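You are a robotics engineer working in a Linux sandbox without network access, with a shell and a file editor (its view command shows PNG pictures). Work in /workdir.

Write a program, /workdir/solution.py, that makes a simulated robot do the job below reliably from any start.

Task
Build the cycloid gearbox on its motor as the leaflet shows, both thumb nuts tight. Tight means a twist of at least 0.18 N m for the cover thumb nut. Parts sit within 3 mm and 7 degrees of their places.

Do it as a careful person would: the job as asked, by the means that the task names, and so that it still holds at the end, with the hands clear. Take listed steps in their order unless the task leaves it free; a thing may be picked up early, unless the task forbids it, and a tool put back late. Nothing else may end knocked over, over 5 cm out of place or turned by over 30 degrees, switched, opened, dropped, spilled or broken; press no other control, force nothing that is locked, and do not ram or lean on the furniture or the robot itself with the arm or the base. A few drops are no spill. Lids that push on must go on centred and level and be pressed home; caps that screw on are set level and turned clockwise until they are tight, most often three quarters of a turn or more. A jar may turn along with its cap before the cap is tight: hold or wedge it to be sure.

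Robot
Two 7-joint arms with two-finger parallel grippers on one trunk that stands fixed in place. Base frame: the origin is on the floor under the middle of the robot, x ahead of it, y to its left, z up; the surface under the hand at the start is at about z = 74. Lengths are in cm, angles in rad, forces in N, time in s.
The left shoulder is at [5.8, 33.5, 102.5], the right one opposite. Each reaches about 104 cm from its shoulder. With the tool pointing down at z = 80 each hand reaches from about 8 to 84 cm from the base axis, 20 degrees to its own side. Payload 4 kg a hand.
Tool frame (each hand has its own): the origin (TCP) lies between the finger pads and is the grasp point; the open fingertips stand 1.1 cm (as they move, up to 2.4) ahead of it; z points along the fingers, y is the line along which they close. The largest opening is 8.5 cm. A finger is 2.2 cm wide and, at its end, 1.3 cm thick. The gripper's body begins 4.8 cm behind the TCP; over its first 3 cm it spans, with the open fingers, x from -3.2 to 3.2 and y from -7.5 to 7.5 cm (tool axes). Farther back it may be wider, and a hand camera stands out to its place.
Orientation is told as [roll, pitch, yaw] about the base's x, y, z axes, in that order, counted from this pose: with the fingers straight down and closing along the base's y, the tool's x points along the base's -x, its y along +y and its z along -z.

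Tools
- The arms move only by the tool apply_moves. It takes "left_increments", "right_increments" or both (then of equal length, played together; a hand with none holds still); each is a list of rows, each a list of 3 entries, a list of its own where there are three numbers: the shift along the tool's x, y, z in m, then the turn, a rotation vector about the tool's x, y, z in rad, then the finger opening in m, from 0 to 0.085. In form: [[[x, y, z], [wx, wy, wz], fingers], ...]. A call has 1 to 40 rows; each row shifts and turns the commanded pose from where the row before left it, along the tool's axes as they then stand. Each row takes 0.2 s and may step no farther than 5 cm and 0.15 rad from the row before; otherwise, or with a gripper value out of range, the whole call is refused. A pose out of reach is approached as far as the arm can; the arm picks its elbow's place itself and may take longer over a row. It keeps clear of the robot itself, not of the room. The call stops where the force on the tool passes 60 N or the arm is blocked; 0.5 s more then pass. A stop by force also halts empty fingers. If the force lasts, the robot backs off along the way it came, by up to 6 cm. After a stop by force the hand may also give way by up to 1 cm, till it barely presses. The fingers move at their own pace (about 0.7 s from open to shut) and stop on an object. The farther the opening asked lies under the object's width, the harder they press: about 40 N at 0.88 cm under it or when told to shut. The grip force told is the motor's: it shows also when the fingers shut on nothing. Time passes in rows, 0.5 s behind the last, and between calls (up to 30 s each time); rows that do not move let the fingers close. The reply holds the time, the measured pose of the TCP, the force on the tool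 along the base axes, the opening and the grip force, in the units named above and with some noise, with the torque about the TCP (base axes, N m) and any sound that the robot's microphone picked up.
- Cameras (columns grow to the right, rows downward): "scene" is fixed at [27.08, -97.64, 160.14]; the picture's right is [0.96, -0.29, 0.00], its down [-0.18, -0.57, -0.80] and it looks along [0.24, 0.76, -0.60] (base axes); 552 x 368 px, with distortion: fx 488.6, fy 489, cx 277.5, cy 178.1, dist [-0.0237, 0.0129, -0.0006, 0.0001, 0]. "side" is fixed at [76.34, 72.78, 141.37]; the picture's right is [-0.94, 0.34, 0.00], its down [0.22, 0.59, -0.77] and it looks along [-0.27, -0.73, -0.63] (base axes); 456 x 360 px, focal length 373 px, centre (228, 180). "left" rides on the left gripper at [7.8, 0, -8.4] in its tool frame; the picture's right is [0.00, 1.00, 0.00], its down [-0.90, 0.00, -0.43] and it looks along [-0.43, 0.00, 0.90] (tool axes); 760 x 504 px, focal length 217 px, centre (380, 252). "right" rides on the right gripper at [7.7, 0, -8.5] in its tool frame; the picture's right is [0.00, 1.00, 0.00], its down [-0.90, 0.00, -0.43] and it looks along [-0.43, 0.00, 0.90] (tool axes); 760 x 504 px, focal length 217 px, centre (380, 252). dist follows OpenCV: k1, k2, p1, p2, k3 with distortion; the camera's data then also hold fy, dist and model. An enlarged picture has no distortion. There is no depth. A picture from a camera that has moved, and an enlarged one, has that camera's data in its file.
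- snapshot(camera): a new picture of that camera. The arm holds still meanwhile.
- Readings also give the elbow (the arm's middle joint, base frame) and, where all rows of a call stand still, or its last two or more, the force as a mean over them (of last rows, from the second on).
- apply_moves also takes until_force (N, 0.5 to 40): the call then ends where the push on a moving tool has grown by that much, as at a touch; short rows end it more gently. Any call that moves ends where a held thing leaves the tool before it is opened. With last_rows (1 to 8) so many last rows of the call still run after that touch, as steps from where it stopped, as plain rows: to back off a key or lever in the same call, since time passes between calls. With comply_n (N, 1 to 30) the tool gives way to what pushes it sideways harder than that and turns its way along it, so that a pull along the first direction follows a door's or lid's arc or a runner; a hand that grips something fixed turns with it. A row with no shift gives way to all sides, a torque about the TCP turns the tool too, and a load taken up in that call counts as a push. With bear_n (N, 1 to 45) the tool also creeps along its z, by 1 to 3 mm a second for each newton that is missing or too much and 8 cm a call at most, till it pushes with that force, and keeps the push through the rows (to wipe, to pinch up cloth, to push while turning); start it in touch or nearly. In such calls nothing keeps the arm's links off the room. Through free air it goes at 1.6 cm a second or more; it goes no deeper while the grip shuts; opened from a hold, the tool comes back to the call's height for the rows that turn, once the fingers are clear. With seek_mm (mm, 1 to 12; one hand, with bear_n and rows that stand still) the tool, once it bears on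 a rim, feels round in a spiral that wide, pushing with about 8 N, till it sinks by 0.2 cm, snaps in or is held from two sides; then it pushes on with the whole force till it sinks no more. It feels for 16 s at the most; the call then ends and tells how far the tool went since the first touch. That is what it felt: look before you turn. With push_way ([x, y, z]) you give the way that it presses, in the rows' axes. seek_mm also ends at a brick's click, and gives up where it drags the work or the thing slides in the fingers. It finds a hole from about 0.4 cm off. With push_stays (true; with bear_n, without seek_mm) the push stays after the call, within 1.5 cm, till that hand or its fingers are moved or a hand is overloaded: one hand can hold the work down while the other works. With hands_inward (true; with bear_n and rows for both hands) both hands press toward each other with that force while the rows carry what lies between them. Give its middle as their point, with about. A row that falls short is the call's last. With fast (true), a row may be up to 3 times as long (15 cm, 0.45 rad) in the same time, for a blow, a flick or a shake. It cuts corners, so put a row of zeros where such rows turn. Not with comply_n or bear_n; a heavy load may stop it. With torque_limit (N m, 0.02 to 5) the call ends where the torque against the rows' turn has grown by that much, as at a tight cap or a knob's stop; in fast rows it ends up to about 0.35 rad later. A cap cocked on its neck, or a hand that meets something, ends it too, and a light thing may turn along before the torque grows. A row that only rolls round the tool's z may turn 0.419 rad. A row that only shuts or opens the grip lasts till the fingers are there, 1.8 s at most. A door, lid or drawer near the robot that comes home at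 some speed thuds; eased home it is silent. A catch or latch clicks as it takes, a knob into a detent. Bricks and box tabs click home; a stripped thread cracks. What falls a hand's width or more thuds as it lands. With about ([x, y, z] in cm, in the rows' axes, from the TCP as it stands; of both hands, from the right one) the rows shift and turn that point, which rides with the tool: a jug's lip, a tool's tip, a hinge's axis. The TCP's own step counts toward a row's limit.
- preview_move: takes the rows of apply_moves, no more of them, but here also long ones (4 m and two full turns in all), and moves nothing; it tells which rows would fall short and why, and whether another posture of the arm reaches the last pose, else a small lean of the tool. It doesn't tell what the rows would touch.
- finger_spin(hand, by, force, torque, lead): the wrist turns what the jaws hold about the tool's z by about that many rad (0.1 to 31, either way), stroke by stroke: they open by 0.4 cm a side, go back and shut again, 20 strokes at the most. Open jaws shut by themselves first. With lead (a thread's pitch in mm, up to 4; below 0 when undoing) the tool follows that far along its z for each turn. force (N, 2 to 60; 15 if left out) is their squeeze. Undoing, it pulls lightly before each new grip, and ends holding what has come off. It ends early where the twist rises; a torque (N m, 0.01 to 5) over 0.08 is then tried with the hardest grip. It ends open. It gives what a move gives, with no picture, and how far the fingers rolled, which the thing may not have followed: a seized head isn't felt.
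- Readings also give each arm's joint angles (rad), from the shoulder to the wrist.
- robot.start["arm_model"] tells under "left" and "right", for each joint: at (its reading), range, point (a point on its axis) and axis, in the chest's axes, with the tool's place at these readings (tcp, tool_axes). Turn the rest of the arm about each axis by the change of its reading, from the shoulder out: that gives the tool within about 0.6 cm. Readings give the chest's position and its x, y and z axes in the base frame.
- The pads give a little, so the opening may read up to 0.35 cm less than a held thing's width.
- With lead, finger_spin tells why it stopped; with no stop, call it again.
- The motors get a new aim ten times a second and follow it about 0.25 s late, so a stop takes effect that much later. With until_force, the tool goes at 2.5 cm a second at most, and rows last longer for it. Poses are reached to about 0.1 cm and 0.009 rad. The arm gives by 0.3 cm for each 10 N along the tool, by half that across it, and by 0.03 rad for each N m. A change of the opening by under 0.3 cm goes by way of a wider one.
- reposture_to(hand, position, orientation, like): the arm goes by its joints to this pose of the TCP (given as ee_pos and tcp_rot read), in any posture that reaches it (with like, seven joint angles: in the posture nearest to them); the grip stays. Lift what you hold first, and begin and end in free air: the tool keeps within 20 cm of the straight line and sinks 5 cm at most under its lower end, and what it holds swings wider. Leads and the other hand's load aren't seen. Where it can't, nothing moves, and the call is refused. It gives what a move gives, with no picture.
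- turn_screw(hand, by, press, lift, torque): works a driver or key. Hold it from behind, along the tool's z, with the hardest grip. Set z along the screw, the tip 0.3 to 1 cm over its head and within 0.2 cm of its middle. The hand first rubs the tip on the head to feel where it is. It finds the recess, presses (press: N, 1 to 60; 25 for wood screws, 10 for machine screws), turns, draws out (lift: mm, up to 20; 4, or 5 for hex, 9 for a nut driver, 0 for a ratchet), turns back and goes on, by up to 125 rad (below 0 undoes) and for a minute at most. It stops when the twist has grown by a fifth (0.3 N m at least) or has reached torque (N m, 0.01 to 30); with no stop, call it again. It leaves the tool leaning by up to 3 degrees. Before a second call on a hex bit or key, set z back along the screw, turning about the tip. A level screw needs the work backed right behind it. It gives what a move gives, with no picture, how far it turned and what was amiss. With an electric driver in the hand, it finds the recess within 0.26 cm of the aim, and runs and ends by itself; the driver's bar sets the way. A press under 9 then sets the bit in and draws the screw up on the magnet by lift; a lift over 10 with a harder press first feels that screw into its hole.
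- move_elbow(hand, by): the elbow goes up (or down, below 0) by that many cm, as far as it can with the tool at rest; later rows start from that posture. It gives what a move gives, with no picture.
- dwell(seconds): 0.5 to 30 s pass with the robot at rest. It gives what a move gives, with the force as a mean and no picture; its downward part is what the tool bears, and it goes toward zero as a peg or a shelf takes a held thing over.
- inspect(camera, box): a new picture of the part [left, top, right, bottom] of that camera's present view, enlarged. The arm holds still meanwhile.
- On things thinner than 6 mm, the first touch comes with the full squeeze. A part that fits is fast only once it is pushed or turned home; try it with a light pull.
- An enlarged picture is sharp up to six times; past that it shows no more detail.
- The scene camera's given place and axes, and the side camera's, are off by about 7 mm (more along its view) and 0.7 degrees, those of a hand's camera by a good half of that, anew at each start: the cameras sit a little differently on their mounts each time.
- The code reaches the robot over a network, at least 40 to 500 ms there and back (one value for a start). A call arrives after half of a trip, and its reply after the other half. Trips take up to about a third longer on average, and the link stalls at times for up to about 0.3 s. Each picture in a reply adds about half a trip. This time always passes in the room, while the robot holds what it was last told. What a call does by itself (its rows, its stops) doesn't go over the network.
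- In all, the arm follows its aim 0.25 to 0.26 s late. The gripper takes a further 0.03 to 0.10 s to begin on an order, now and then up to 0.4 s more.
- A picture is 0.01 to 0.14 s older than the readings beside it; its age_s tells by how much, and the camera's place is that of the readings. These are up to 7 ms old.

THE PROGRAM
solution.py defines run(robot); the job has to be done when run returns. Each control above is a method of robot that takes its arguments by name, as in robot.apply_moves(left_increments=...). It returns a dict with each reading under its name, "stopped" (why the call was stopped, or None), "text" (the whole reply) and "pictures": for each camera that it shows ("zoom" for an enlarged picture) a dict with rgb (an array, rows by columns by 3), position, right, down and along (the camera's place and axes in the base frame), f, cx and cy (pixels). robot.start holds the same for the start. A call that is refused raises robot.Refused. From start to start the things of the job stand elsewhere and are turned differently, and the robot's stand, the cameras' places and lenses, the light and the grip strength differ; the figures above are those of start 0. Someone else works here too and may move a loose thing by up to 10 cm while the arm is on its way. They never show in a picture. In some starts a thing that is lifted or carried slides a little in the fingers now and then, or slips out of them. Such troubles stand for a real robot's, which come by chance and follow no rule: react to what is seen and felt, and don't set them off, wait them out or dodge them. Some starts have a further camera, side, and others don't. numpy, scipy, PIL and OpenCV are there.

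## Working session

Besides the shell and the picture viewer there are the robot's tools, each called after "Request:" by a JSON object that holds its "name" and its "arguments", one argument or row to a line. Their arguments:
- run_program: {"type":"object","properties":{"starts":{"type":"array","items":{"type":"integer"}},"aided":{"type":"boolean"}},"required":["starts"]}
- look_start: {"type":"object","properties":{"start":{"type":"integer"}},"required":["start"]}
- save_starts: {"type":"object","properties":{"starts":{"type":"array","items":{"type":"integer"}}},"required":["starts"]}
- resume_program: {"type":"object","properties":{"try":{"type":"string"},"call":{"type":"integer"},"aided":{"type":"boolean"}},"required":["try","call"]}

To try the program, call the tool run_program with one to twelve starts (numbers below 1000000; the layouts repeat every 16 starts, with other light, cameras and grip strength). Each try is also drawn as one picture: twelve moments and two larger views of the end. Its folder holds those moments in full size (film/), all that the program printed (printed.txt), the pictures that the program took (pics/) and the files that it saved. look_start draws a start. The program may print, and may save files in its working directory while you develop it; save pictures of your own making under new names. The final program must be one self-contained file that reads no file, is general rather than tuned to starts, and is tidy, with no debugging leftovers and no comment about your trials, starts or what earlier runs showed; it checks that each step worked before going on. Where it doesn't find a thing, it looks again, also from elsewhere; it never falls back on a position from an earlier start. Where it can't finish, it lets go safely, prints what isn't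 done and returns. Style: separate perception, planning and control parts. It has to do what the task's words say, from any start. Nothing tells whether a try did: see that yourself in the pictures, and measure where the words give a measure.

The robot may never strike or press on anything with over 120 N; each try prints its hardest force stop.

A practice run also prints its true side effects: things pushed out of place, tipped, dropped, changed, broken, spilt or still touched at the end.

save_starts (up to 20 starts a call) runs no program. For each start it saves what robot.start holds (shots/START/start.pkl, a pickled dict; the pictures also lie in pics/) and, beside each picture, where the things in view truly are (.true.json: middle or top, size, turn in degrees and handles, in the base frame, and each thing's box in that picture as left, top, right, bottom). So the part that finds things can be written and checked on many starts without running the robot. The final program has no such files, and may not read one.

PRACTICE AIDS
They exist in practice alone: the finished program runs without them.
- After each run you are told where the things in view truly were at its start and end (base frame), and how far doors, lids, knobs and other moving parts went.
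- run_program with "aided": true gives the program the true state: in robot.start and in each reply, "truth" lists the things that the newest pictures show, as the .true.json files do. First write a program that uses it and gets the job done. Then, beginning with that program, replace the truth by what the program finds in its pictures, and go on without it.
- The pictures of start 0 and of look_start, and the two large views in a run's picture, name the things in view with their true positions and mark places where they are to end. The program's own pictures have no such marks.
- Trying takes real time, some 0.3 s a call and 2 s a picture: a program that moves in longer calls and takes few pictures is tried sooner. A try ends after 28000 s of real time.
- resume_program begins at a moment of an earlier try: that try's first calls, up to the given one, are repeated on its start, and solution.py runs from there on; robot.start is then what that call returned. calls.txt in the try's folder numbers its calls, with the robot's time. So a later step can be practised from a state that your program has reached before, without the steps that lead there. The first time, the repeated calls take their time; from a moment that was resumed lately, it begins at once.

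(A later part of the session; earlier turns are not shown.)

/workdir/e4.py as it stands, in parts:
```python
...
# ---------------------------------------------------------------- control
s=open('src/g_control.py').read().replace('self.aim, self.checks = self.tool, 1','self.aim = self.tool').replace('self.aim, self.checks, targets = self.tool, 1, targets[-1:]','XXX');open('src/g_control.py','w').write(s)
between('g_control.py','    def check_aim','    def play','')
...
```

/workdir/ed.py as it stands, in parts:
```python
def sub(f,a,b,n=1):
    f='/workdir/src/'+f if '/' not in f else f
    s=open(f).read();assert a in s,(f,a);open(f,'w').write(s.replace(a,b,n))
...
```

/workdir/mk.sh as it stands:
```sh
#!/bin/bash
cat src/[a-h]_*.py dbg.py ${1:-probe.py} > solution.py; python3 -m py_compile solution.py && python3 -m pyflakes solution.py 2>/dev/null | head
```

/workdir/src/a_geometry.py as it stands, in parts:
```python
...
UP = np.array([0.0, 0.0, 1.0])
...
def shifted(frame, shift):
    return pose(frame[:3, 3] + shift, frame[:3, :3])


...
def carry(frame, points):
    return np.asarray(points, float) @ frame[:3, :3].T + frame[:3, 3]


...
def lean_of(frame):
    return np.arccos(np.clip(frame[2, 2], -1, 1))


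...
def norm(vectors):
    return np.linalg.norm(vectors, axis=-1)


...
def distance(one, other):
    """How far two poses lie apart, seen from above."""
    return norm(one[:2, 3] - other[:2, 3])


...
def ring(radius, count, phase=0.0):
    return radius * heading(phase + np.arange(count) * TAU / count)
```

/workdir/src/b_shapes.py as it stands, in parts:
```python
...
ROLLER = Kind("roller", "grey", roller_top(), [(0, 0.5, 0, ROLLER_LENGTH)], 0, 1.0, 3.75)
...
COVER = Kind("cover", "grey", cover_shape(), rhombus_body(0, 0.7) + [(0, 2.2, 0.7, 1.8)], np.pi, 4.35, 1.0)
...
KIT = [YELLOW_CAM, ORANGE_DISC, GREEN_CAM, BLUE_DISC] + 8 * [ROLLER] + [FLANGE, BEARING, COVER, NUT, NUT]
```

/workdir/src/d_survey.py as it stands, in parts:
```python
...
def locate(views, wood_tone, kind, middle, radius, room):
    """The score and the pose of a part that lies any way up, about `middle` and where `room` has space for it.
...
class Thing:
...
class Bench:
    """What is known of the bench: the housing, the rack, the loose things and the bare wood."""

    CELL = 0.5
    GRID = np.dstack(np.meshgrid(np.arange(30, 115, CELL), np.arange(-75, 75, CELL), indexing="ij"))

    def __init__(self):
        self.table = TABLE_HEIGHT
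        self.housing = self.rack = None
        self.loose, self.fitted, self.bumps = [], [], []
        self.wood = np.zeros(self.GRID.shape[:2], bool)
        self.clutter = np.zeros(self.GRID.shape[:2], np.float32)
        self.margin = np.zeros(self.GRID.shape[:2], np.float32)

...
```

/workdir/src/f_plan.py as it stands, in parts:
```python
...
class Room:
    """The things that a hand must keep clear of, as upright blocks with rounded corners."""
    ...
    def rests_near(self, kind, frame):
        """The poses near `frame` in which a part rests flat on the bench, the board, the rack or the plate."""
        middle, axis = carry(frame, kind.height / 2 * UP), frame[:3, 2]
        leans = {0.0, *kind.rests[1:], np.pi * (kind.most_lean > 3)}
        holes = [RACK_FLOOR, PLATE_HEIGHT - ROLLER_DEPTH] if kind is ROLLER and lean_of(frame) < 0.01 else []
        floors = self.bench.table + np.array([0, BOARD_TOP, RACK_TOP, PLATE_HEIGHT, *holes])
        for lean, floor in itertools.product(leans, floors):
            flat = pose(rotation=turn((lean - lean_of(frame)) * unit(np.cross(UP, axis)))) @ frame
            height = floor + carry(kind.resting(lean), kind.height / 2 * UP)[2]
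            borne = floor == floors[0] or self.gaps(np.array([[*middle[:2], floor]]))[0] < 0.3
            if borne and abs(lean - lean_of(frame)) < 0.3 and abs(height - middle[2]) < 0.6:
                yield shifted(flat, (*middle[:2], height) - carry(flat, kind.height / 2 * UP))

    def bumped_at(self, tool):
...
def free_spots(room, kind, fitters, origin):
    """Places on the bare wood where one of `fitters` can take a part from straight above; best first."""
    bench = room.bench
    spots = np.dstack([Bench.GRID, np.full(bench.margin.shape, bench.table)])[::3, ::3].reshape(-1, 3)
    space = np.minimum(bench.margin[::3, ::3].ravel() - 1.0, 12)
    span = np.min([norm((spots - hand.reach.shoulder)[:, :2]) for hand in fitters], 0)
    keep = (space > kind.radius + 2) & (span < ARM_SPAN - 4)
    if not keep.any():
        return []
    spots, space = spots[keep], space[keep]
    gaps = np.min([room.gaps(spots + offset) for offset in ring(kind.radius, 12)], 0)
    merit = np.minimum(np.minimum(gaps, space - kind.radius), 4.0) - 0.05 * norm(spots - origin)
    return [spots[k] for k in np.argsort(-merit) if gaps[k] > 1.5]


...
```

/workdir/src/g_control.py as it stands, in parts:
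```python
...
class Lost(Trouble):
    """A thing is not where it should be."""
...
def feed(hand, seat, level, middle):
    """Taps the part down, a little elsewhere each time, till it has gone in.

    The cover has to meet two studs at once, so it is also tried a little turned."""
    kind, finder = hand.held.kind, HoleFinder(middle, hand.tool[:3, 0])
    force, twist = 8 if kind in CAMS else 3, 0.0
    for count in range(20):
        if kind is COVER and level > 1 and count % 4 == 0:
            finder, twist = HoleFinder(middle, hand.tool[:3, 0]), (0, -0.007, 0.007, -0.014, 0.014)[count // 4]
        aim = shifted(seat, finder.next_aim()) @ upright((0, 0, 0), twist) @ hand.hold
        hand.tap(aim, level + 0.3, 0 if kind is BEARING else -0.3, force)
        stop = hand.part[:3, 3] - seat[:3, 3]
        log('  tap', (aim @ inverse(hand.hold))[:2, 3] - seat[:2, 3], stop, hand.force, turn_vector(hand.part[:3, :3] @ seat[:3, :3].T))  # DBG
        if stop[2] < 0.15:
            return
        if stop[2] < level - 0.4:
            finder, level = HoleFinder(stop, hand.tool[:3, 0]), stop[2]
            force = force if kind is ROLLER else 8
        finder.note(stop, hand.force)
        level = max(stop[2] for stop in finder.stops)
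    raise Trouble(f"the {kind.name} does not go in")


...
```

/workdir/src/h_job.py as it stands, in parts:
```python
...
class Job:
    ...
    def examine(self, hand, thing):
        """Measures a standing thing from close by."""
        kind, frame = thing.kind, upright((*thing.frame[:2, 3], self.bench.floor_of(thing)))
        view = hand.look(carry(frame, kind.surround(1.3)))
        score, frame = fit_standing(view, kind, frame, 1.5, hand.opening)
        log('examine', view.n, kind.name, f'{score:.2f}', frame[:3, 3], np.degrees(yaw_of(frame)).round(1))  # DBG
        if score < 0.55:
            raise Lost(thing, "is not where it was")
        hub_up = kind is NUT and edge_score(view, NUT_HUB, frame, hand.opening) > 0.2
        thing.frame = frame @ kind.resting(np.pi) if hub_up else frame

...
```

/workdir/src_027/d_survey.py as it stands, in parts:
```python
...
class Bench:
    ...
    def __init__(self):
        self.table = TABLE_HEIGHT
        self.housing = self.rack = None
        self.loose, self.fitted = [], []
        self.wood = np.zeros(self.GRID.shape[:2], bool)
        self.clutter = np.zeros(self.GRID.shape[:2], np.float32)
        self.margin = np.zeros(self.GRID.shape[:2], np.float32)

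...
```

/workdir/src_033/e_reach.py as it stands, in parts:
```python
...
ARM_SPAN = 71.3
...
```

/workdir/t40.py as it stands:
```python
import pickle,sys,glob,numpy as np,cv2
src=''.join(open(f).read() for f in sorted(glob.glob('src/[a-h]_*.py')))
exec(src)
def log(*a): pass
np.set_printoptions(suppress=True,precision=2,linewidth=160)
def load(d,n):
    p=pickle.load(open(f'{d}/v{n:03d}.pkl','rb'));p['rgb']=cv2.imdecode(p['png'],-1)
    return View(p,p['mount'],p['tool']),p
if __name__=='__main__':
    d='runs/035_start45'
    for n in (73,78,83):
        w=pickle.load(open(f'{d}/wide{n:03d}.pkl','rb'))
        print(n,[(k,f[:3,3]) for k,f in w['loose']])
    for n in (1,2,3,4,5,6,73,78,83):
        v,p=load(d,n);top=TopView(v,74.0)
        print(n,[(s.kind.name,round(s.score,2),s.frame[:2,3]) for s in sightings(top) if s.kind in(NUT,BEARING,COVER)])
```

```bash
cd /workdir && cat ed.py && cp -r src src_035 && python3 - <<'EOF'
from ed import *
sub('src/f_plan.py','''    keep = (space > kind.radius + 2) & (span < ARM_SPAN - 4)
''','''    keep = (space > kind.radius + 2) & (span < ARM_SPAN - 4)
    for bump in bench.bumps:
        keep &= norm((spots - bump[:3, 3])[:, :2]) > kind.radius + 2
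''')
sub('src/f_plan.py','''    gaps = np.min([room.gaps(spots + offset) for offset in ring(kind.radius, 12)], 0)
''','''    footprint = np.vstack([ring(kind.radius, 12), ring(kind.radius / 2, 8), np.zeros(3)])
    gaps = np.min([room.gaps(spots + offset) for offset in footprint], 0)
''')
sub('src/f_plan.py','''            if borne and abs(lean - lean_of(frame)) < 0.3 and abs(height - middle[2]) < 0.6:
                yield shifted(flat, (*middle[:2], height) - carry(flat, kind.height / 2 * UP))
''','''            flat = shifted(flat, (*middle[:2], height) - carry(flat, kind.height / 2 * UP))
            refuted = any(distance(flat, other) < 0.6 for other in self.bench.refuted)
            if borne and not refuted and abs(lean - lean_of(frame)) < 0.3 and abs(height - middle[2]) < 0.6:
                yield flat
''')
sub('src/d_survey.py','''        self.loose, self.fitted, self.bumps = [], [], []
''','''        self.loose, self.fitted = [], []
        self.bumps, self.refuted = [], []
''')
sub('src/d_survey.py','''    """What is known of the bench: the housing, the rack, the loose things and the bare wood."""
''','''    """What is known of the bench: the housing, the rack, the loose things and the bare wood.

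    `bumps` are the poses in which a hand met something unforeseen, `refuted` those in which a close look
    did not find a thing."""
''')
sub('src/h_job.py','''        if score < 0.55:
            raise Lost(thing, "is not where it was")
''','''        if score < 0.55:
            self.bench.refuted.append(thing.frame)
            raise Lost(thing, "is not where it was")
''')
sub('src/g_control.py','''        if stop[2] < 0.15:
            return
''','''        if stop[2] < (0.4 if kind is ROLLER else 0.15):
            return
''')
EOF
awk -F'[][]' '$2>=345 && $2<=392' runs/035_start41/log.txt | grep -v "moved" | cut -c1-170; cat src/c_vision.py | sed -n 1,343p
```

```text
def sub(f,a,b,n=1):
    f='/workdir/src/'+f if '/' not in f else f
    s=open(f).read();assert a in s,(f,a);open(f,'w').write(s.replace(a,b,n))
def between(f,a,b,new):
    f='/workdir/src/'+f if '/' not in f else f
    s=open(f).read();i=s.index(a);j=s.index(b,i+1) if b else len(s);open(f,'w').write(s[:i]+new+s[j:])
[348] examine 68 bearing 0.04 [84.857 18.991 73.89 ] 0.0
[348] TROUBLE the bearing is not where it was [83.64 19.82 80.86] 4.69
[352] wide 69 bearing [array([77.8, 47.6, 76.2]), array([96.6, 47.6, 76.2]), array([78.2, 17.5, 76.2])] true []
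[358] locate [70, 71, 72] bearing at [78.2 17.5 76.2] 0.86 (array([78.22, 17.31, 74.39]), 0) true []
[358] plan left [78.095 17.346 76.635] 2.86 [-0.055 -0.192  0.   ] (array([61.5,  6. ]), np.float64(0.0))
[360] examine 73 bearing 0.86 [78.194 17.33  73.89 ] -0.0
[360] plan left [78.077 17.372 76.635] 2.79 [-0.068 -0.188  0.   ] (array([61.5,  6. ]), np.float64(0.0))
[364] grip 3.41 41.9 [-0.3  0.9 -0.6] [-0.047  0.028  0.015]
[367] down [ 0.036 -0.048  0.01 ] [-0.4 -0.4  0.8]
[369] plan right [61.536  5.952 76.462] -2.36 [ 0. -0.  0.] None
[372] examine 74 bearing 0.86 [61.527  5.897 73.936] -0.0
[372] plan right [61.527  5.897 76.509] -2.27 [ 0. -0.  0.] None
[377] grip 3.44 41.7 [-1.   0.3  0.5] [-0.007  0.013  0.031]
[378] STOP stopped in row 6 (right hand): the held thing left the tool; the commanded pose is now the measured one 2.19 [61.41  5.91 80.5 ]
[378] TROUBLE the bearing has slipped out of the fingers [61.41  5.91 80.5 ] 2.19
[382] wide 75 bearing [array([61.6,  5.9, 76.2])] true []
[389] locate [76, 77, 78] bearing at [61.6  5.9 76.2] 0.85 (array([61.57,  5.9 , 74.44]), 0) true []
[389] plan right [61.571  5.9   76.509] -2.35 [-0. -0.  0.] None
[391] examine 79 bearing 0.86 [61.575  5.892 73.936] -0.0
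[391] plan right [61.575  5.892 76.509] -2.27 [ 0. -0.  0.] None
# ======================================================================================
# Perception: pictures, and fitting the edges of a known shape to them
# ======================================================================================

class View:
    """A picture and its camera. `mount` is the camera's offset from its stated place."""

    def __init__(self, picture, mount=np.zeros(6), tool=None):
        self.rgb = picture["rgb"]
        self.focal = picture["f"]
        self.centre = np.array([picture["cx"], picture["cy"]]) - 0.5
        self.stated = stated_camera(picture)
        self.tool = tool
        self.remount(mount)
        self._tones = None

    def remount(self, mount):
        self.camera = self.stated @ pose(mount[:3], turn(mount[3:]))
        self.eye = self.camera[:3, 3]
        return self

    def project(self, points):
        local = (np.asarray(points, float) - self.eye) @ self.camera[:3, :3]
        return self.centre + self.focal * local[..., :2] / np.maximum(local[..., 2:], 1e-3)

    def rays(self, pixels):
        flat = (np.asarray(pixels, float) - self.centre) / self.focal
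        return np.concatenate([flat, np.ones_like(flat[..., :1])], -1) @ self.camera[:3, :3].T

    def on_level(self, pixels, height):
        rays = self.rays(pixels)
        return self.eye + rays * (height - self.eye[2]) / np.minimum(rays[..., 2:], -1e-3)

    def cm_per_pixel(self, point):
        return ((point - self.eye) @ self.camera[:3, 2]) / self.focal

    def shows(self, pixels, border=2):
        size = np.array(self.rgb.shape[1::-1])
        return np.all((pixels >= border) & (pixels < size - border), axis=-1)

    @property
    def tones(self):
        """Log brightness, red over green and blue over green; their steps ignore the light."""
        if self._tones is None:
            level = 0.15 * float(np.median(self.rgb)) + 5
            logs = np.log(cv2.GaussianBlur(self.rgb.astype(np.float32), (0, 0), 0.8) + level)
            red, green, blue = cv2.split(logs)
            self._tones = cv2.merge([(red + green + blue) / 3, red - green, blue - green])
        return self._tones


def stated_camera(picture):
    u, _, v = np.linalg.svd(np.array([picture["right"], picture["down"], picture["along"]]).T)
    return pose(picture["position"], u @ v)


def sample(image, pixels):
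    pixels = np.asarray(pixels, np.float32)
    return cv2.remap(image, pixels[..., 0], pixels[..., 1], cv2.INTER_LINEAR,
                     borderMode=cv2.BORDER_REPLICATE)


class Outline:
    """The edges of a shape that a view can show with the shape at a given pose."""

    def __init__(self, view, shape, frame, grip=None, screens=()):
        eye = carry(inverse(frame), view.eye)
        points, tangents, sides, polar = shape.edges_from(eye)
        world = carry(frame, points)
        pixels = view.project(world)
        keep = view.shows(pixels, 4)
        if grip is not None:
            keep &= ~behind_fingers(view, world, grip)
        for screen, place in screens:
            back = inverse(place)
            keep &= ~screen.hides(carry(back, world), carry(back, view.eye))
        along = unit(view.project(carry(frame, points + 0.01 * tangents)) - pixels)
        normals = np.stack([along[:, 1], -along[:, 0]], 1)
        outward = view.project(carry(frame, points + 0.01 * sides)) - pixels
        normals *= np.where(np.sum(outward * normals, 1) < 0, -1, 1)[:, None]
        self.view = view
        self.points, self.pixels, self.normals, self.polar = points[keep], pixels[keep], normals[keep], polar[keep]
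        self.found = self.weights = None

    def lock_on(self, reach):
        """Finds the picture's edge across each point, within `reach` pixels."""
        steps = np.arange(-np.ceil(reach) - 1, np.ceil(reach) + 1.01, 0.5)
        lines = self.pixels[:, None] + steps[None, :, None] * self.normals[:, None]
        slope = 2 * np.gradient(sample(self.view.tones, lines), axis=1)
        polar = self.polar[:, None]
        strength = np.where(polar == 0, norm(slope), np.maximum(slope[..., 0] * polar, 0))
        peak = np.zeros_like(strength, bool)
        peak[:, 1:-1] = (strength[:, 1:-1] >= strength[:, :-2]) & (strength[:, 1:-1] > strength[:, 2:])
        appeal = np.sqrt(strength) * peak * np.exp(-0.5 * (steps / reach) ** 2)
        best = np.clip(appeal.argmax(1), 1, len(steps) - 2)
        rows = np.arange(len(best))
        before, top, after = (strength[rows, best + k] for k in (-1, 0, 1))
        fraction = np.clip(0.5 * (before - after) / np.minimum(before - 2 * top + after, -1e-6), -1, 1)
        self.found = self.pixels + (steps[best] + 0.5 * fraction)[:, None] * self.normals
        self.weights = np.clip((top * peak[rows, best] - 0.008) / 0.025, 0, 1)
        return self

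    def misses(self, frame):
        return np.sum((self.view.project(carry(frame, self.points)) - self.found) * self.normals, 1)


def behind_fingers(view, points, grip):
    """Which points the fingers of the camera's own hand hide, at the opening `grip`."""
    back = inverse(view.tool)
    eye, local = carry(back, view.eye), carry(back, points)
    path = local[:, None] + np.linspace(0.005, 0.6, 60)[None, :, None] * (eye - local)[:, None]
    x, y, z = np.abs(path[..., 0]), np.abs(path[..., 1]) - grip / 2, path[..., 2] - finger_tip(grip)
    finger = (x < 1.2) & (y > -0.05) & (y < 1.45) & (z < 0.1) & (z > -3.7)
    knuckle = (x < 2.1) & (y > -0.3) & (y < 3.4) & (z <= -3.5)
    body = (x < 3.3) & (path[..., 2] < -4.6)
    return np.any(finger | knuckle | body, axis=1)


class Slider:
    """Scores outlines that lie among `pixels` at every shift across the picture of up to `radius`."""

    def __init__(self, view, pixels, resolution, radius, grain):
        self.low = np.maximum(pixels.min(0) - radius / resolution - 8, 0).astype(int)
        high = (pixels.max(0) + radius / resolution + 9).astype(int)
        self.scale = min(1.0, resolution / grain)
        self.span = int(np.ceil(radius * self.scale / resolution))
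        tones = cv2.resize(view.tones[self.low[1]:high[1], self.low[0]:high[0]], None, fx=self.scale, fy=self.scale,
                           interpolation=cv2.INTER_AREA)
        self.down, self.across = np.gradient(cv2.GaussianBlur(tones, (0, 0), 0.8), axis=(0, 1))
        self.layers = {}

    def layer(self, direction, polar):
        if (direction, polar) not in self.layers:
            cos, sin = np.float32(heading(direction * TAU / 16)[:2])
            slope, skew = cos * self.across + sin * self.down, sin * self.across - cos * self.down
            strength = (norm(slope) if polar == 0 else slope[..., 0] * polar) - 0.5 * norm(skew)
            self.layers[direction, polar] = np.pad(strength / (np.abs(strength) + 0.04), self.span)
        return self.layers[direction, polar]

    def scores(self, outline):
        size = 2 * self.span + 1
        spots = np.round((outline.pixels - self.low + 0.5) * self.scale - 0.5).astype(int)
        spots = np.clip(spots, 0, np.array(self.down.shape[1::-1]) - 1)
        directions = np.round(np.arctan2(*outline.normals.T[::-1]) * 16 / TAU).astype(int) % 16
        total = np.zeros((size, size), np.float32)
        for (u, v), direction, polar in zip(spots.tolist(), directions.tolist(), outline.polar.tolist()):
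            total += self.layer(direction, polar)[v:v + size, u:u + size]
        return total

    def cells(self, shifts):
        """The rows and columns of the scores for shifts given in pixels."""
        return tuple(np.clip(np.round(shifts * self.scale).astype(int) + self.span, 0, 2 * self.span).T[::-1])


def search(view, shape, frames, radius, grain=0.05, grip=None, screens=()):
    """Slides each of `frames` across the picture by up to `radius`; gives (score, pose), best first."""
    outlines = [(frame, Outline(view, shape, frame, grip, screens)) for frame in frames]
    outlines = [(frame, outline) for frame, outline in outlines if len(outline.points) >= 8]
    if not outlines:
        return []
    pixels = [outline.pixels for _, outline in outlines]
    slider = Slider(view, np.vstack(pixels), view.cm_per_pixel(carry(frames[0], shape.middle)), radius, grain)
    results = []
    for frame, outline in outlines:
        total = slider.scores(outline) / max(len(outline.points), 0.8 * max(map(len, pixels)))
        v, u = np.unravel_index(total.argmax(), total.shape)
        anchor = carry(frame, shape.middle)
        pixel = view.project(anchor) + (np.array([u, v]) - slider.span) / slider.scale
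        results.append((float(total[v, u]), shifted(frame, view.on_level(pixel, anchor[2]) - anchor)))
    return sorted(results, key=lambda result: -result[0])


def refine(views, shape, frame, spread, reaches=(0.12, 0.06, 0.035), grip=None, screens=(), prior=None,
           axes=np.eye(3)):
    """Fits the pose to the edges in `views`; gives it and the share of edges that agree with it.

    `spread` tells how far the pose may lie from `prior`: three shifts, then three turns, along `axes`."""
    prior = frame if prior is None else prior
    pivot = carry(prior, shape.middle)
    spread = np.maximum(spread, 1e-4)

    def placed(values):
        change = values * spread
        return pose(pivot + axes @ change[:3], turn(axes @ change[3:])) @ shifted(prior, -pivot)

    offsets = np.array([carry(frame, shape.middle) - pivot, turn_vector(frame[:3, :3] @ prior[:3, :3].T)])
    values = np.where(spread > 1e-4, (offsets @ axes).ravel() / spread, 0)
    outlines = []
    for reach in (*reaches, reaches[-1]):
        outlines = [Outline(view, shape, placed(values), grip, screens) for view in views]
        outlines = [outline.lock_on(max(1.5, reach / outline.view.cm_per_pixel(pivot)))
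                    for outline in outlines if len(outline.points) >= 8]
        if not outlines:
            return frame, 0.0

        def costs(change):
            trial = values + change
            terms = [trial]
            for outline in outlines:
                width = max(0.6, 0.25 * reach / outline.view.cm_per_pixel(pivot))
                miss = outline.misses(placed(trial)) / width
                terms.append(0.7 * outline.weights * np.sign(miss) * np.sqrt(np.log1p(miss ** 2)))
            return np.concatenate(terms)

        values = values + least_squares(costs, np.zeros(6), method="lm", max_nfev=80, xtol=1e-4, ftol=1e-4).x
    frame = placed(values)
    agree = [(np.abs(outline.misses(frame)) < max(1.0, 0.02 / outline.view.cm_per_pixel(pivot)))
             & (outline.weights > 0.3) for outline in outlines]
    return frame, float(np.mean(np.concatenate(agree)))


def calibrate(views, shape, frame):
    """Fits the camera's mount and the pose of a level shape to many views of it.

    Gives both, and the typical miss in pixels."""
    outlines = []
    for view in views:
        for _, start in search(view, shape, [frame], 2.0):
            fitted, agreement = refine([view], shape, start, (0.5, 0.5, 0.5, 0, 0, 0.04), (0.2, 0.1, 0.05))
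            if agreement > 0.3:
                outlines.append(Outline(view, shape, fitted).lock_on(2.5))
    if len(outlines) < 5:
        return np.zeros(6), frame, np.inf

    def misses(values):
        for outline in outlines:
            outline.view.remount(values[:6])
        terms = [outline.weights * outline.misses(upright(values[6:9], values[9])) for outline in outlines]
        return np.concatenate(terms + [values[:6] / np.repeat([1.0, 0.015], 3)])

    values = np.r_[np.zeros(6), frame[:3, 3], yaw_of(frame)]
    for width in (5.0, 0.7):
        values = least_squares(misses, values, loss="soft_l1", f_scale=width, x_scale="jac").x
    return values[:6], upright(values[6:9], values[9]), float(np.median(np.abs(misses(values))))


def edge_strengths(view, shape, frame, grip=None):
    """How well the picture shows each point on the edges of a shape at just this pose."""
    outline = Outline(view, shape, frame, grip)
    if len(outline.points) < 8:
        return np.zeros(8)
    across, along = (norm(np.subtract(*sample(view.tones, [outline.pixels + step, outline.pixels - step])))
                     for step in (1.5 * outline.normals, 1.5 * outline.normals[:, ::-1] * [1, -1]))
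    strength = across - 0.5 * along
    return strength / (np.abs(strength) + 0.1)


def edge_score(view, shape, frame, grip):
    return float(edge_strengths(view, shape, frame, grip).mean())


def fit_flat(views, housing):
    """Turns the pose of the housing so that its x points the way of the shaft's flat."""
    return max((housing, housing @ upright((0, 0, 0), np.pi)),
               key=lambda frame: sum(edge_score(view, SHAFT_BACK, frame, None) for view in views))


def fit_pins(view, frame, grip):
    """Turns the pose of the flange so that its pins lie where the picture shows them."""
    turns = FLANGE.yaws(0.01)
    scores = np.array([edge_score(view, FLANGE_PINS, frame @ upright((0, 0, 0), yaw), grip) for yaw in turns])
    scores += 0.6 * (np.roll(scores, 1) + np.roll(scores, -1))
    return frame @ upright((0, 0, 0), wrap(turns[scores.argmax()], LOBE_PITCH))


def finger_middle(view, grip):
    """Where along the tool's y the picture shows the middle between the fingers."""
    across = np.arange(-190, 191) * 0.01
    points = [[(1.1, y, finger_tip(grip) - back) for y in across + np.sign(across) * (grip / 2 - 0.25)]
              for back in np.linspace(0.3, 2.0, 16)]
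    brightness = sample(view.tones[..., 0], view.project(carry(view.tool, points)))
    edges = np.sqrt(np.median(np.abs(np.gradient(brightness, axis=1)), 0)) * (np.abs(across) > 0.045)
    edges -= edges.mean()
    return 0.005 * (np.convolve(edges, edges)[330:431].argmax() - 50)


def greyness(view, frame):
    """By how much the top of a roller at `frame` is greyer than the rest of the picture."""
    blue_over_red = view.tones[..., 2] - view.tones[..., 1]
    spots = view.project(carry(frame, ring(0.2, 8) + ROLLER_LENGTH * UP))
    return np.median(sample(blue_over_red, spots[None])) - np.median(blue_over_red[::4, ::4])


def fit_standing(view, kind, frame, radius, grip, screens=()):
    """The score and the pose of an upright part within `radius` of `frame`."""
    keyed = kind.period > 0 and kind is not FLANGE
    turns = wrap(kind.yaws(0.1 / kind.radius), kind.period) if keyed else [0.0]
    frames = [frame @ upright((0, 0, 0), yaw) for yaw in turns]
    if kind is ROLLER and radius > 0.6:
        steps = np.arange(0.3 - radius, radius, 0.6)
        results = search(view, kind.shape, [shifted(frame, (x, y, 0)) for x in steps for y in steps], 0.4, grip=grip)
        results = ((score, found) for score, found in results if greyness(view, found) > 0.12
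                   and not behind_fingers(view, carry(found, [kind.shape.middle]), grip)[0])
    else:
        results = iter(search(view, kind.shape, frames, radius, grip=grip, screens=screens))
    for score, found in results:
        found = refine([view], kind.shape, found, (0.3, 0.3, 0, 0, 0, 0.1 * keyed), grip=grip, screens=screens)[0]
        rescored = search(view, kind.shape, [found], 0.05, grip=grip, screens=screens)
        return max([score] + [best for best, _ in rescored]), found
    return 0.0, frame


def fit_roller_in_hand(view, frame, grip):
    """Finds each end of the roller along the pads; the foot is likelier where it hangs as it did."""
    across = np.cross(view.tool[:3, 1], frame[:3, 2])
    shifts = np.arange(-50, 51) * 0.02

    def end(shape, expected, doubt):
        scores = np.array([edge_score(view, shape, shifted(frame, shift * across), grip) for shift in shifts])
        best = (scores - doubt * (1 - np.exp(-((shifts - expected) / 0.12) ** 2))).argmax()
        near = np.maximum(scores - 0.7 * scores[best], 1e-6) * (np.abs(shifts - shifts[best]) < 0.05)
        return scores[best], np.average(shifts, weights=near)

    score, top = end(ROLLER.shape, 0.0, 0.05)
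    clarity, foot = end(ROLLER_FOOT, top, 0.22)
    foot = top + (foot - top) * np.clip((clarity - 0.15) / 0.15, 0, 1)
    swing = turn(np.cross(frame[:3, 2], across) * (top - foot) / ROLLER_LENGTH)
    return score, pose(frame[:3, 3] + foot * across, swing @ frame[:3, :3])


def fit_in_hand(view, kind, frame, grip):
    """The score and the pose of a part that sits between the fingers about at `frame`.

    It may have slid along the pads or turned; a tall part may also have swung about the line of closing."""
    axes = view.tool[:3, :3]
    if kind not in DISCS:
        off_middle = carry(inverse(view.tool), carry(frame, kind.tip * UP))[1] - finger_middle(view, grip)
        frame = shifted(frame, -off_middle * axes[:, 1])
    if kind is ROLLER:
        return fit_roller_in_hand(view, frame, grip)
    pivot, tall = carry(frame, kind.shape.middle), kind is FLANGE
    keyed = kind.period > 0 and not tall
    swings = np.arange(-3, 4) * 0.04 if tall else [0.0]
    spins = np.arange(-3, 4) * 0.08 / kind.radius if keyed else [0.0]
    frames = [pose(pivot + slide * axes[:, 0], turn(swing * axes[:, 1]) @ turn(spin * frame[:3, 2]))
              @ shifted(frame, -pivot) for slide in np.arange(-2, 3) * 0.25 for swing in swings for spin in spins]
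    score, found = (search(view, kind.shape, frames, 0.14, grip=grip) + [(0.0, frame)])[0]
    level = turn(np.cross(axes[:, 2], -frame[:3, 2])) @ axes
    spread = (0.3, 0.3, 0, 0, 0.1 * tall, 0.1 * keyed)
    found = refine([view], kind.shape, found, spread, grip=grip, prior=frame, axes=level)[0]
    return score, fit_pins(view, found, grip) if kind is FLANGE else found
```

```bash
cd /workdir && grep -h "hold" -A0 runs/03[45]*/log.txt | grep -E " 1\.[67][0-9]* abs" | cut -c1-90; cat > t41.py <<'EOF'
from t40 import *
d='runs/035_start43'
ims=[]
for n in (72,73,75,76):
    v,p=load(d,n);ims.append(cv2.resize(v.rgb,(760,504))[...,::-1])
cv2.imwrite('m45.png',np.vstack([np.hstack(ims[:2]),np.hstack(ims[2:])]))
EOF
python3 t41.py
```

```text
[289] hold 63 0.76 [ 0.053  0.048 -0.    -0.001  0.011 -0.209] 1.7 abs [0.044 0.013 5.951]
[291] hold 64 0.76 [ 0.    -0.021  0.    -0.    -0.002  0.   ] 1.7 abs [ 0.044 -0.008  5.9
[326] hold 66 0.75 [ 0.022 -0.089  0.    -0.    -0.002  0.01 ] 1.65 abs [-0.075 -0.089  6.
[328] hold 67 0.75 [-0.058  0.009 -0.001  0.     0.007 -0.   ] 1.65 abs [-0.133 -0.08   6.
[323] hold 68 0.77 [ 0.027 -0.072  0.    -0.     0.009 -0.12 ] 1.67 abs [0.001 0.026 6.022
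[325] hold 69 0.76 [ 0.007 -0.01  -0.    -0.    -0.004  0.   ] 1.67 abs [0.008 0.016 6.022
[322] hold 67 0.77 [ 0.023  0.022  0.     0.001  0.002 -0.349] 1.67 abs [-0.007 -0.013  5.
[324] hold 68 0.76 [-0.008  0.023 -0.     0.     0.003  0.   ] 1.67 abs [-0.015  0.01   5.
[340] hold 74 0.77 [-0.024  0.037 -0.    -0.001 -0.005  0.369] 1.64 abs [ 0.037 -0.007  6.
[342] hold 75 0.76 [ 0.035 -0.058  0.    -0.    -0.001 -0.   ] 1.64 abs [ 0.073 -0.065  6.
[326] hold 65 0.76 [ 0.08   0.081  0.    -0.     0.005 -0.409] 1.7 abs [0.077 0.121 6.027]
[328] hold 66 0.77 [ 0.026  0.034 -0.     0.    -0.002  0.   ] 1.7 abs [0.103 0.155 6.027]
[351] hold 71 0.76 [-0.031 -0.042 -0.     0.003  0.011  0.259] 1.64 abs [ 0.022 -0.045  6.
[353] hold 72 0.77 [-0.031 -0.049  0.    -0.    -0.016 -0.   ] 1.64 abs [-0.009 -0.094  6.
[324] hold 66 0.75 [ 0.017 -0.085 -0.     0.002 -0.009  0.349] 1.63 abs [ 0.074 -0.098  5.
[326] hold 67 0.70 [-0.072  0.174  0.     0.    -0.009 -0.   ] 1.63 abs [0.002 0.076 5.996
[286] hold 63 0.77 [-0.095 -0.042  0.    -0.001  0.001 -0.339] 1.66 abs [-0.08  -0.067  6.
[288] hold 64 0.74 [ 0.085  0.048 -0.     0.    -0.005  0.01 ] 1.66 abs [ 0.006 -0.019  6.
[337] hold 65 0.74 [ 0.026  0.03   0.    -0.001  0.006 -0.439] 1.69 abs [ 0.071 -0.04   5.
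[339] hold 66 0.75 [ 0.057  0.081 -0.    -0.    -0.003 -0.   ] 1.69 abs [0.128 0.041 5.973
[333] hold 66 0.76 [ 0.034 -0.033 -0.     0.001  0.017  0.189] 1.66 abs [ 0.062 -0.035  5.
[335] hold 67 0.78 [-0.064  0.013  0.001  0.     0.005  0.   ] 1.66 abs [-0.002 -0.022  5.
[312] hold 72 0.75 [-0.042 -0.047 -0.001 -0.    -0.032  0.02 ] 1.64 abs [-0.026 -0.01   6.
[314] hold 73 0.76 [-0.022 -0.052 -0.001 -0.006 -0.004  0.199] 1.64 abs [-0.048 -0.061  6.
[349] hold 75 0.77 [ 0.057  0.018 -0.     0.001  0.018  0.09 ] 1.71 abs [ 0.054 -0.002  6.
[351] hold 76 0.76 [ 0.023 -0.034 -0.     0.    -0.006  0.   ] 1.71 abs [ 0.077 -0.037  6.
[357] hold 78 0.77 [ 0.039 -0.09  -0.    -0.     0.01  -0.05 ] 1.7 abs [ 0.076 -0.038  6.0
[359] hold 79 0.75 [-0.049  0.049  0.     0.    -0.01   0.   ] 1.7 abs [0.027 0.011 6.056]
[335] hold 65 0.75 [ 0.027  0.021 -0.    -0.001 -0.006  0.329] 1.64 abs [-0.006 -0.021  6.
[337] hold 66 0.74 [-0.029  0.029 -0.    -0.    -0.001 -0.   ] 1.64 abs [-0.035  0.008  6.
[368] hold 67 0.76 [ 0.072 -0.115 -0.    -0.    -0.005  0.439] 1.66 abs [ 0.016 -0.089  5.
[371] hold 68 0.72 [-0.179  0.114 -0.001 -0.     0.005 -0.   ] 1.66 abs [-0.163  0.026  5.
[304] hold 64 0.75 [-0.046 -0.024  0.    -0.002  0.001 -0.239] 1.7 abs [0.006 0.018 5.99 ]
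[306] hold 65 0.76 [-0.008  0.015  0.     0.    -0.001  0.   ] 1.7 abs [-0.002  0.034  5.9
```

View /workdir/m45.png

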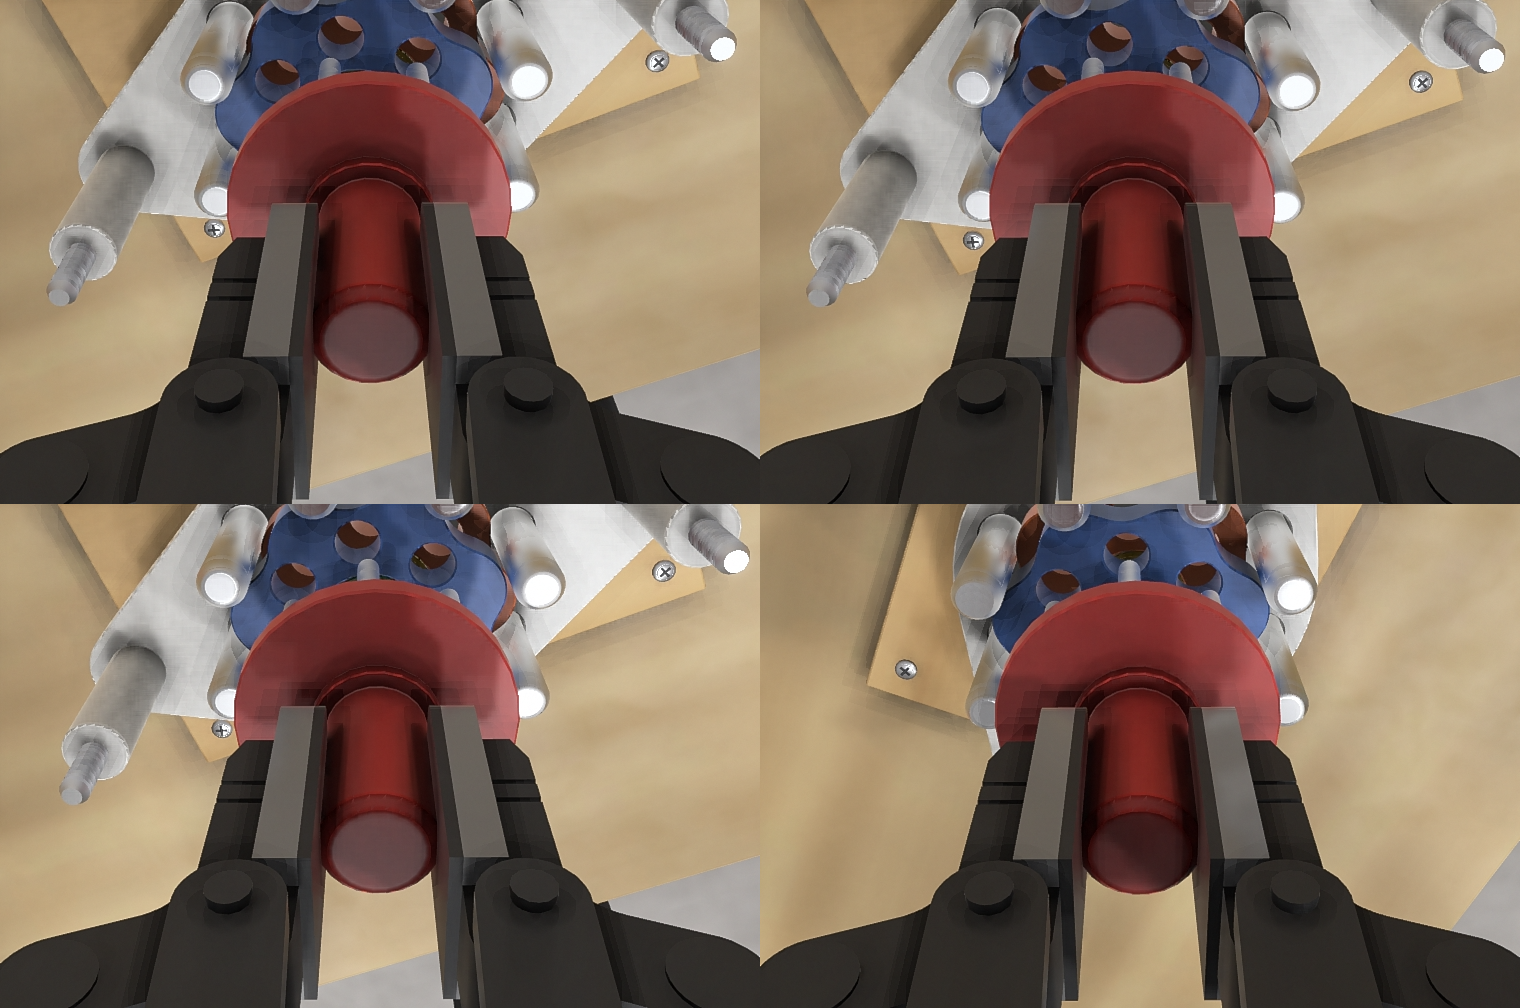

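```bash
cd /workdir && cat > t42.py <<'EOF'
from t40 import *
K={k.name:k for k in KIT}
def bench_of(f):
    d=pickle.load(open(f,'rb'));b=Bench()
    b.table,b.housing,b.rack=d['table'],d['housing'],d['rack']
    b.loose=[Thing(K[n],f) for n,f in d['loose']];b.fitted=[Thing(K[n],f) for n,f in d['fitted']]
    b.margin=d['margin'].astype(np.float32);b.clutter=d['clutter'].astype(np.float32)
    return b,d
if __name__=='__main__':
    b,d=bench_of('runs/035_start45/loc074.pkl')
    class H: pass
    h=H();h.reach=H();h.reach.shoulder=np.array([5.8,33.5,102.5])
    print(np.array(free_spots(Room(b),COVER,[h],np.array([72,8,74.]))[:8]))
    views=[load('runs/035_start45',n)[0] for n in d['n']]
    for k in range(2):
        s,f=locate(views,d['wood'],COVER,d['middle'],d['radius'],Room(b));print(s,f[:3,3],lean_of(f));b.refuted.append(f)
EOF
python3 t42.py && ./mk.sh
```

```text
[[72.   36.   73.92]
 [70.5  36.   73.92]
 [69.   36.   73.92]
 [72.   37.5  73.92]
 [70.5  37.5  73.92]
 [69.   37.5  73.92]
 [67.5  37.5  73.92]
 [61.5  36.   73.92]]
0.6380148530006409 [71.9   8.04 73.92] 5.201679284404761e-06
0.716559112071991 [71.82  8.06 74.49] 0.13930637152123657
```

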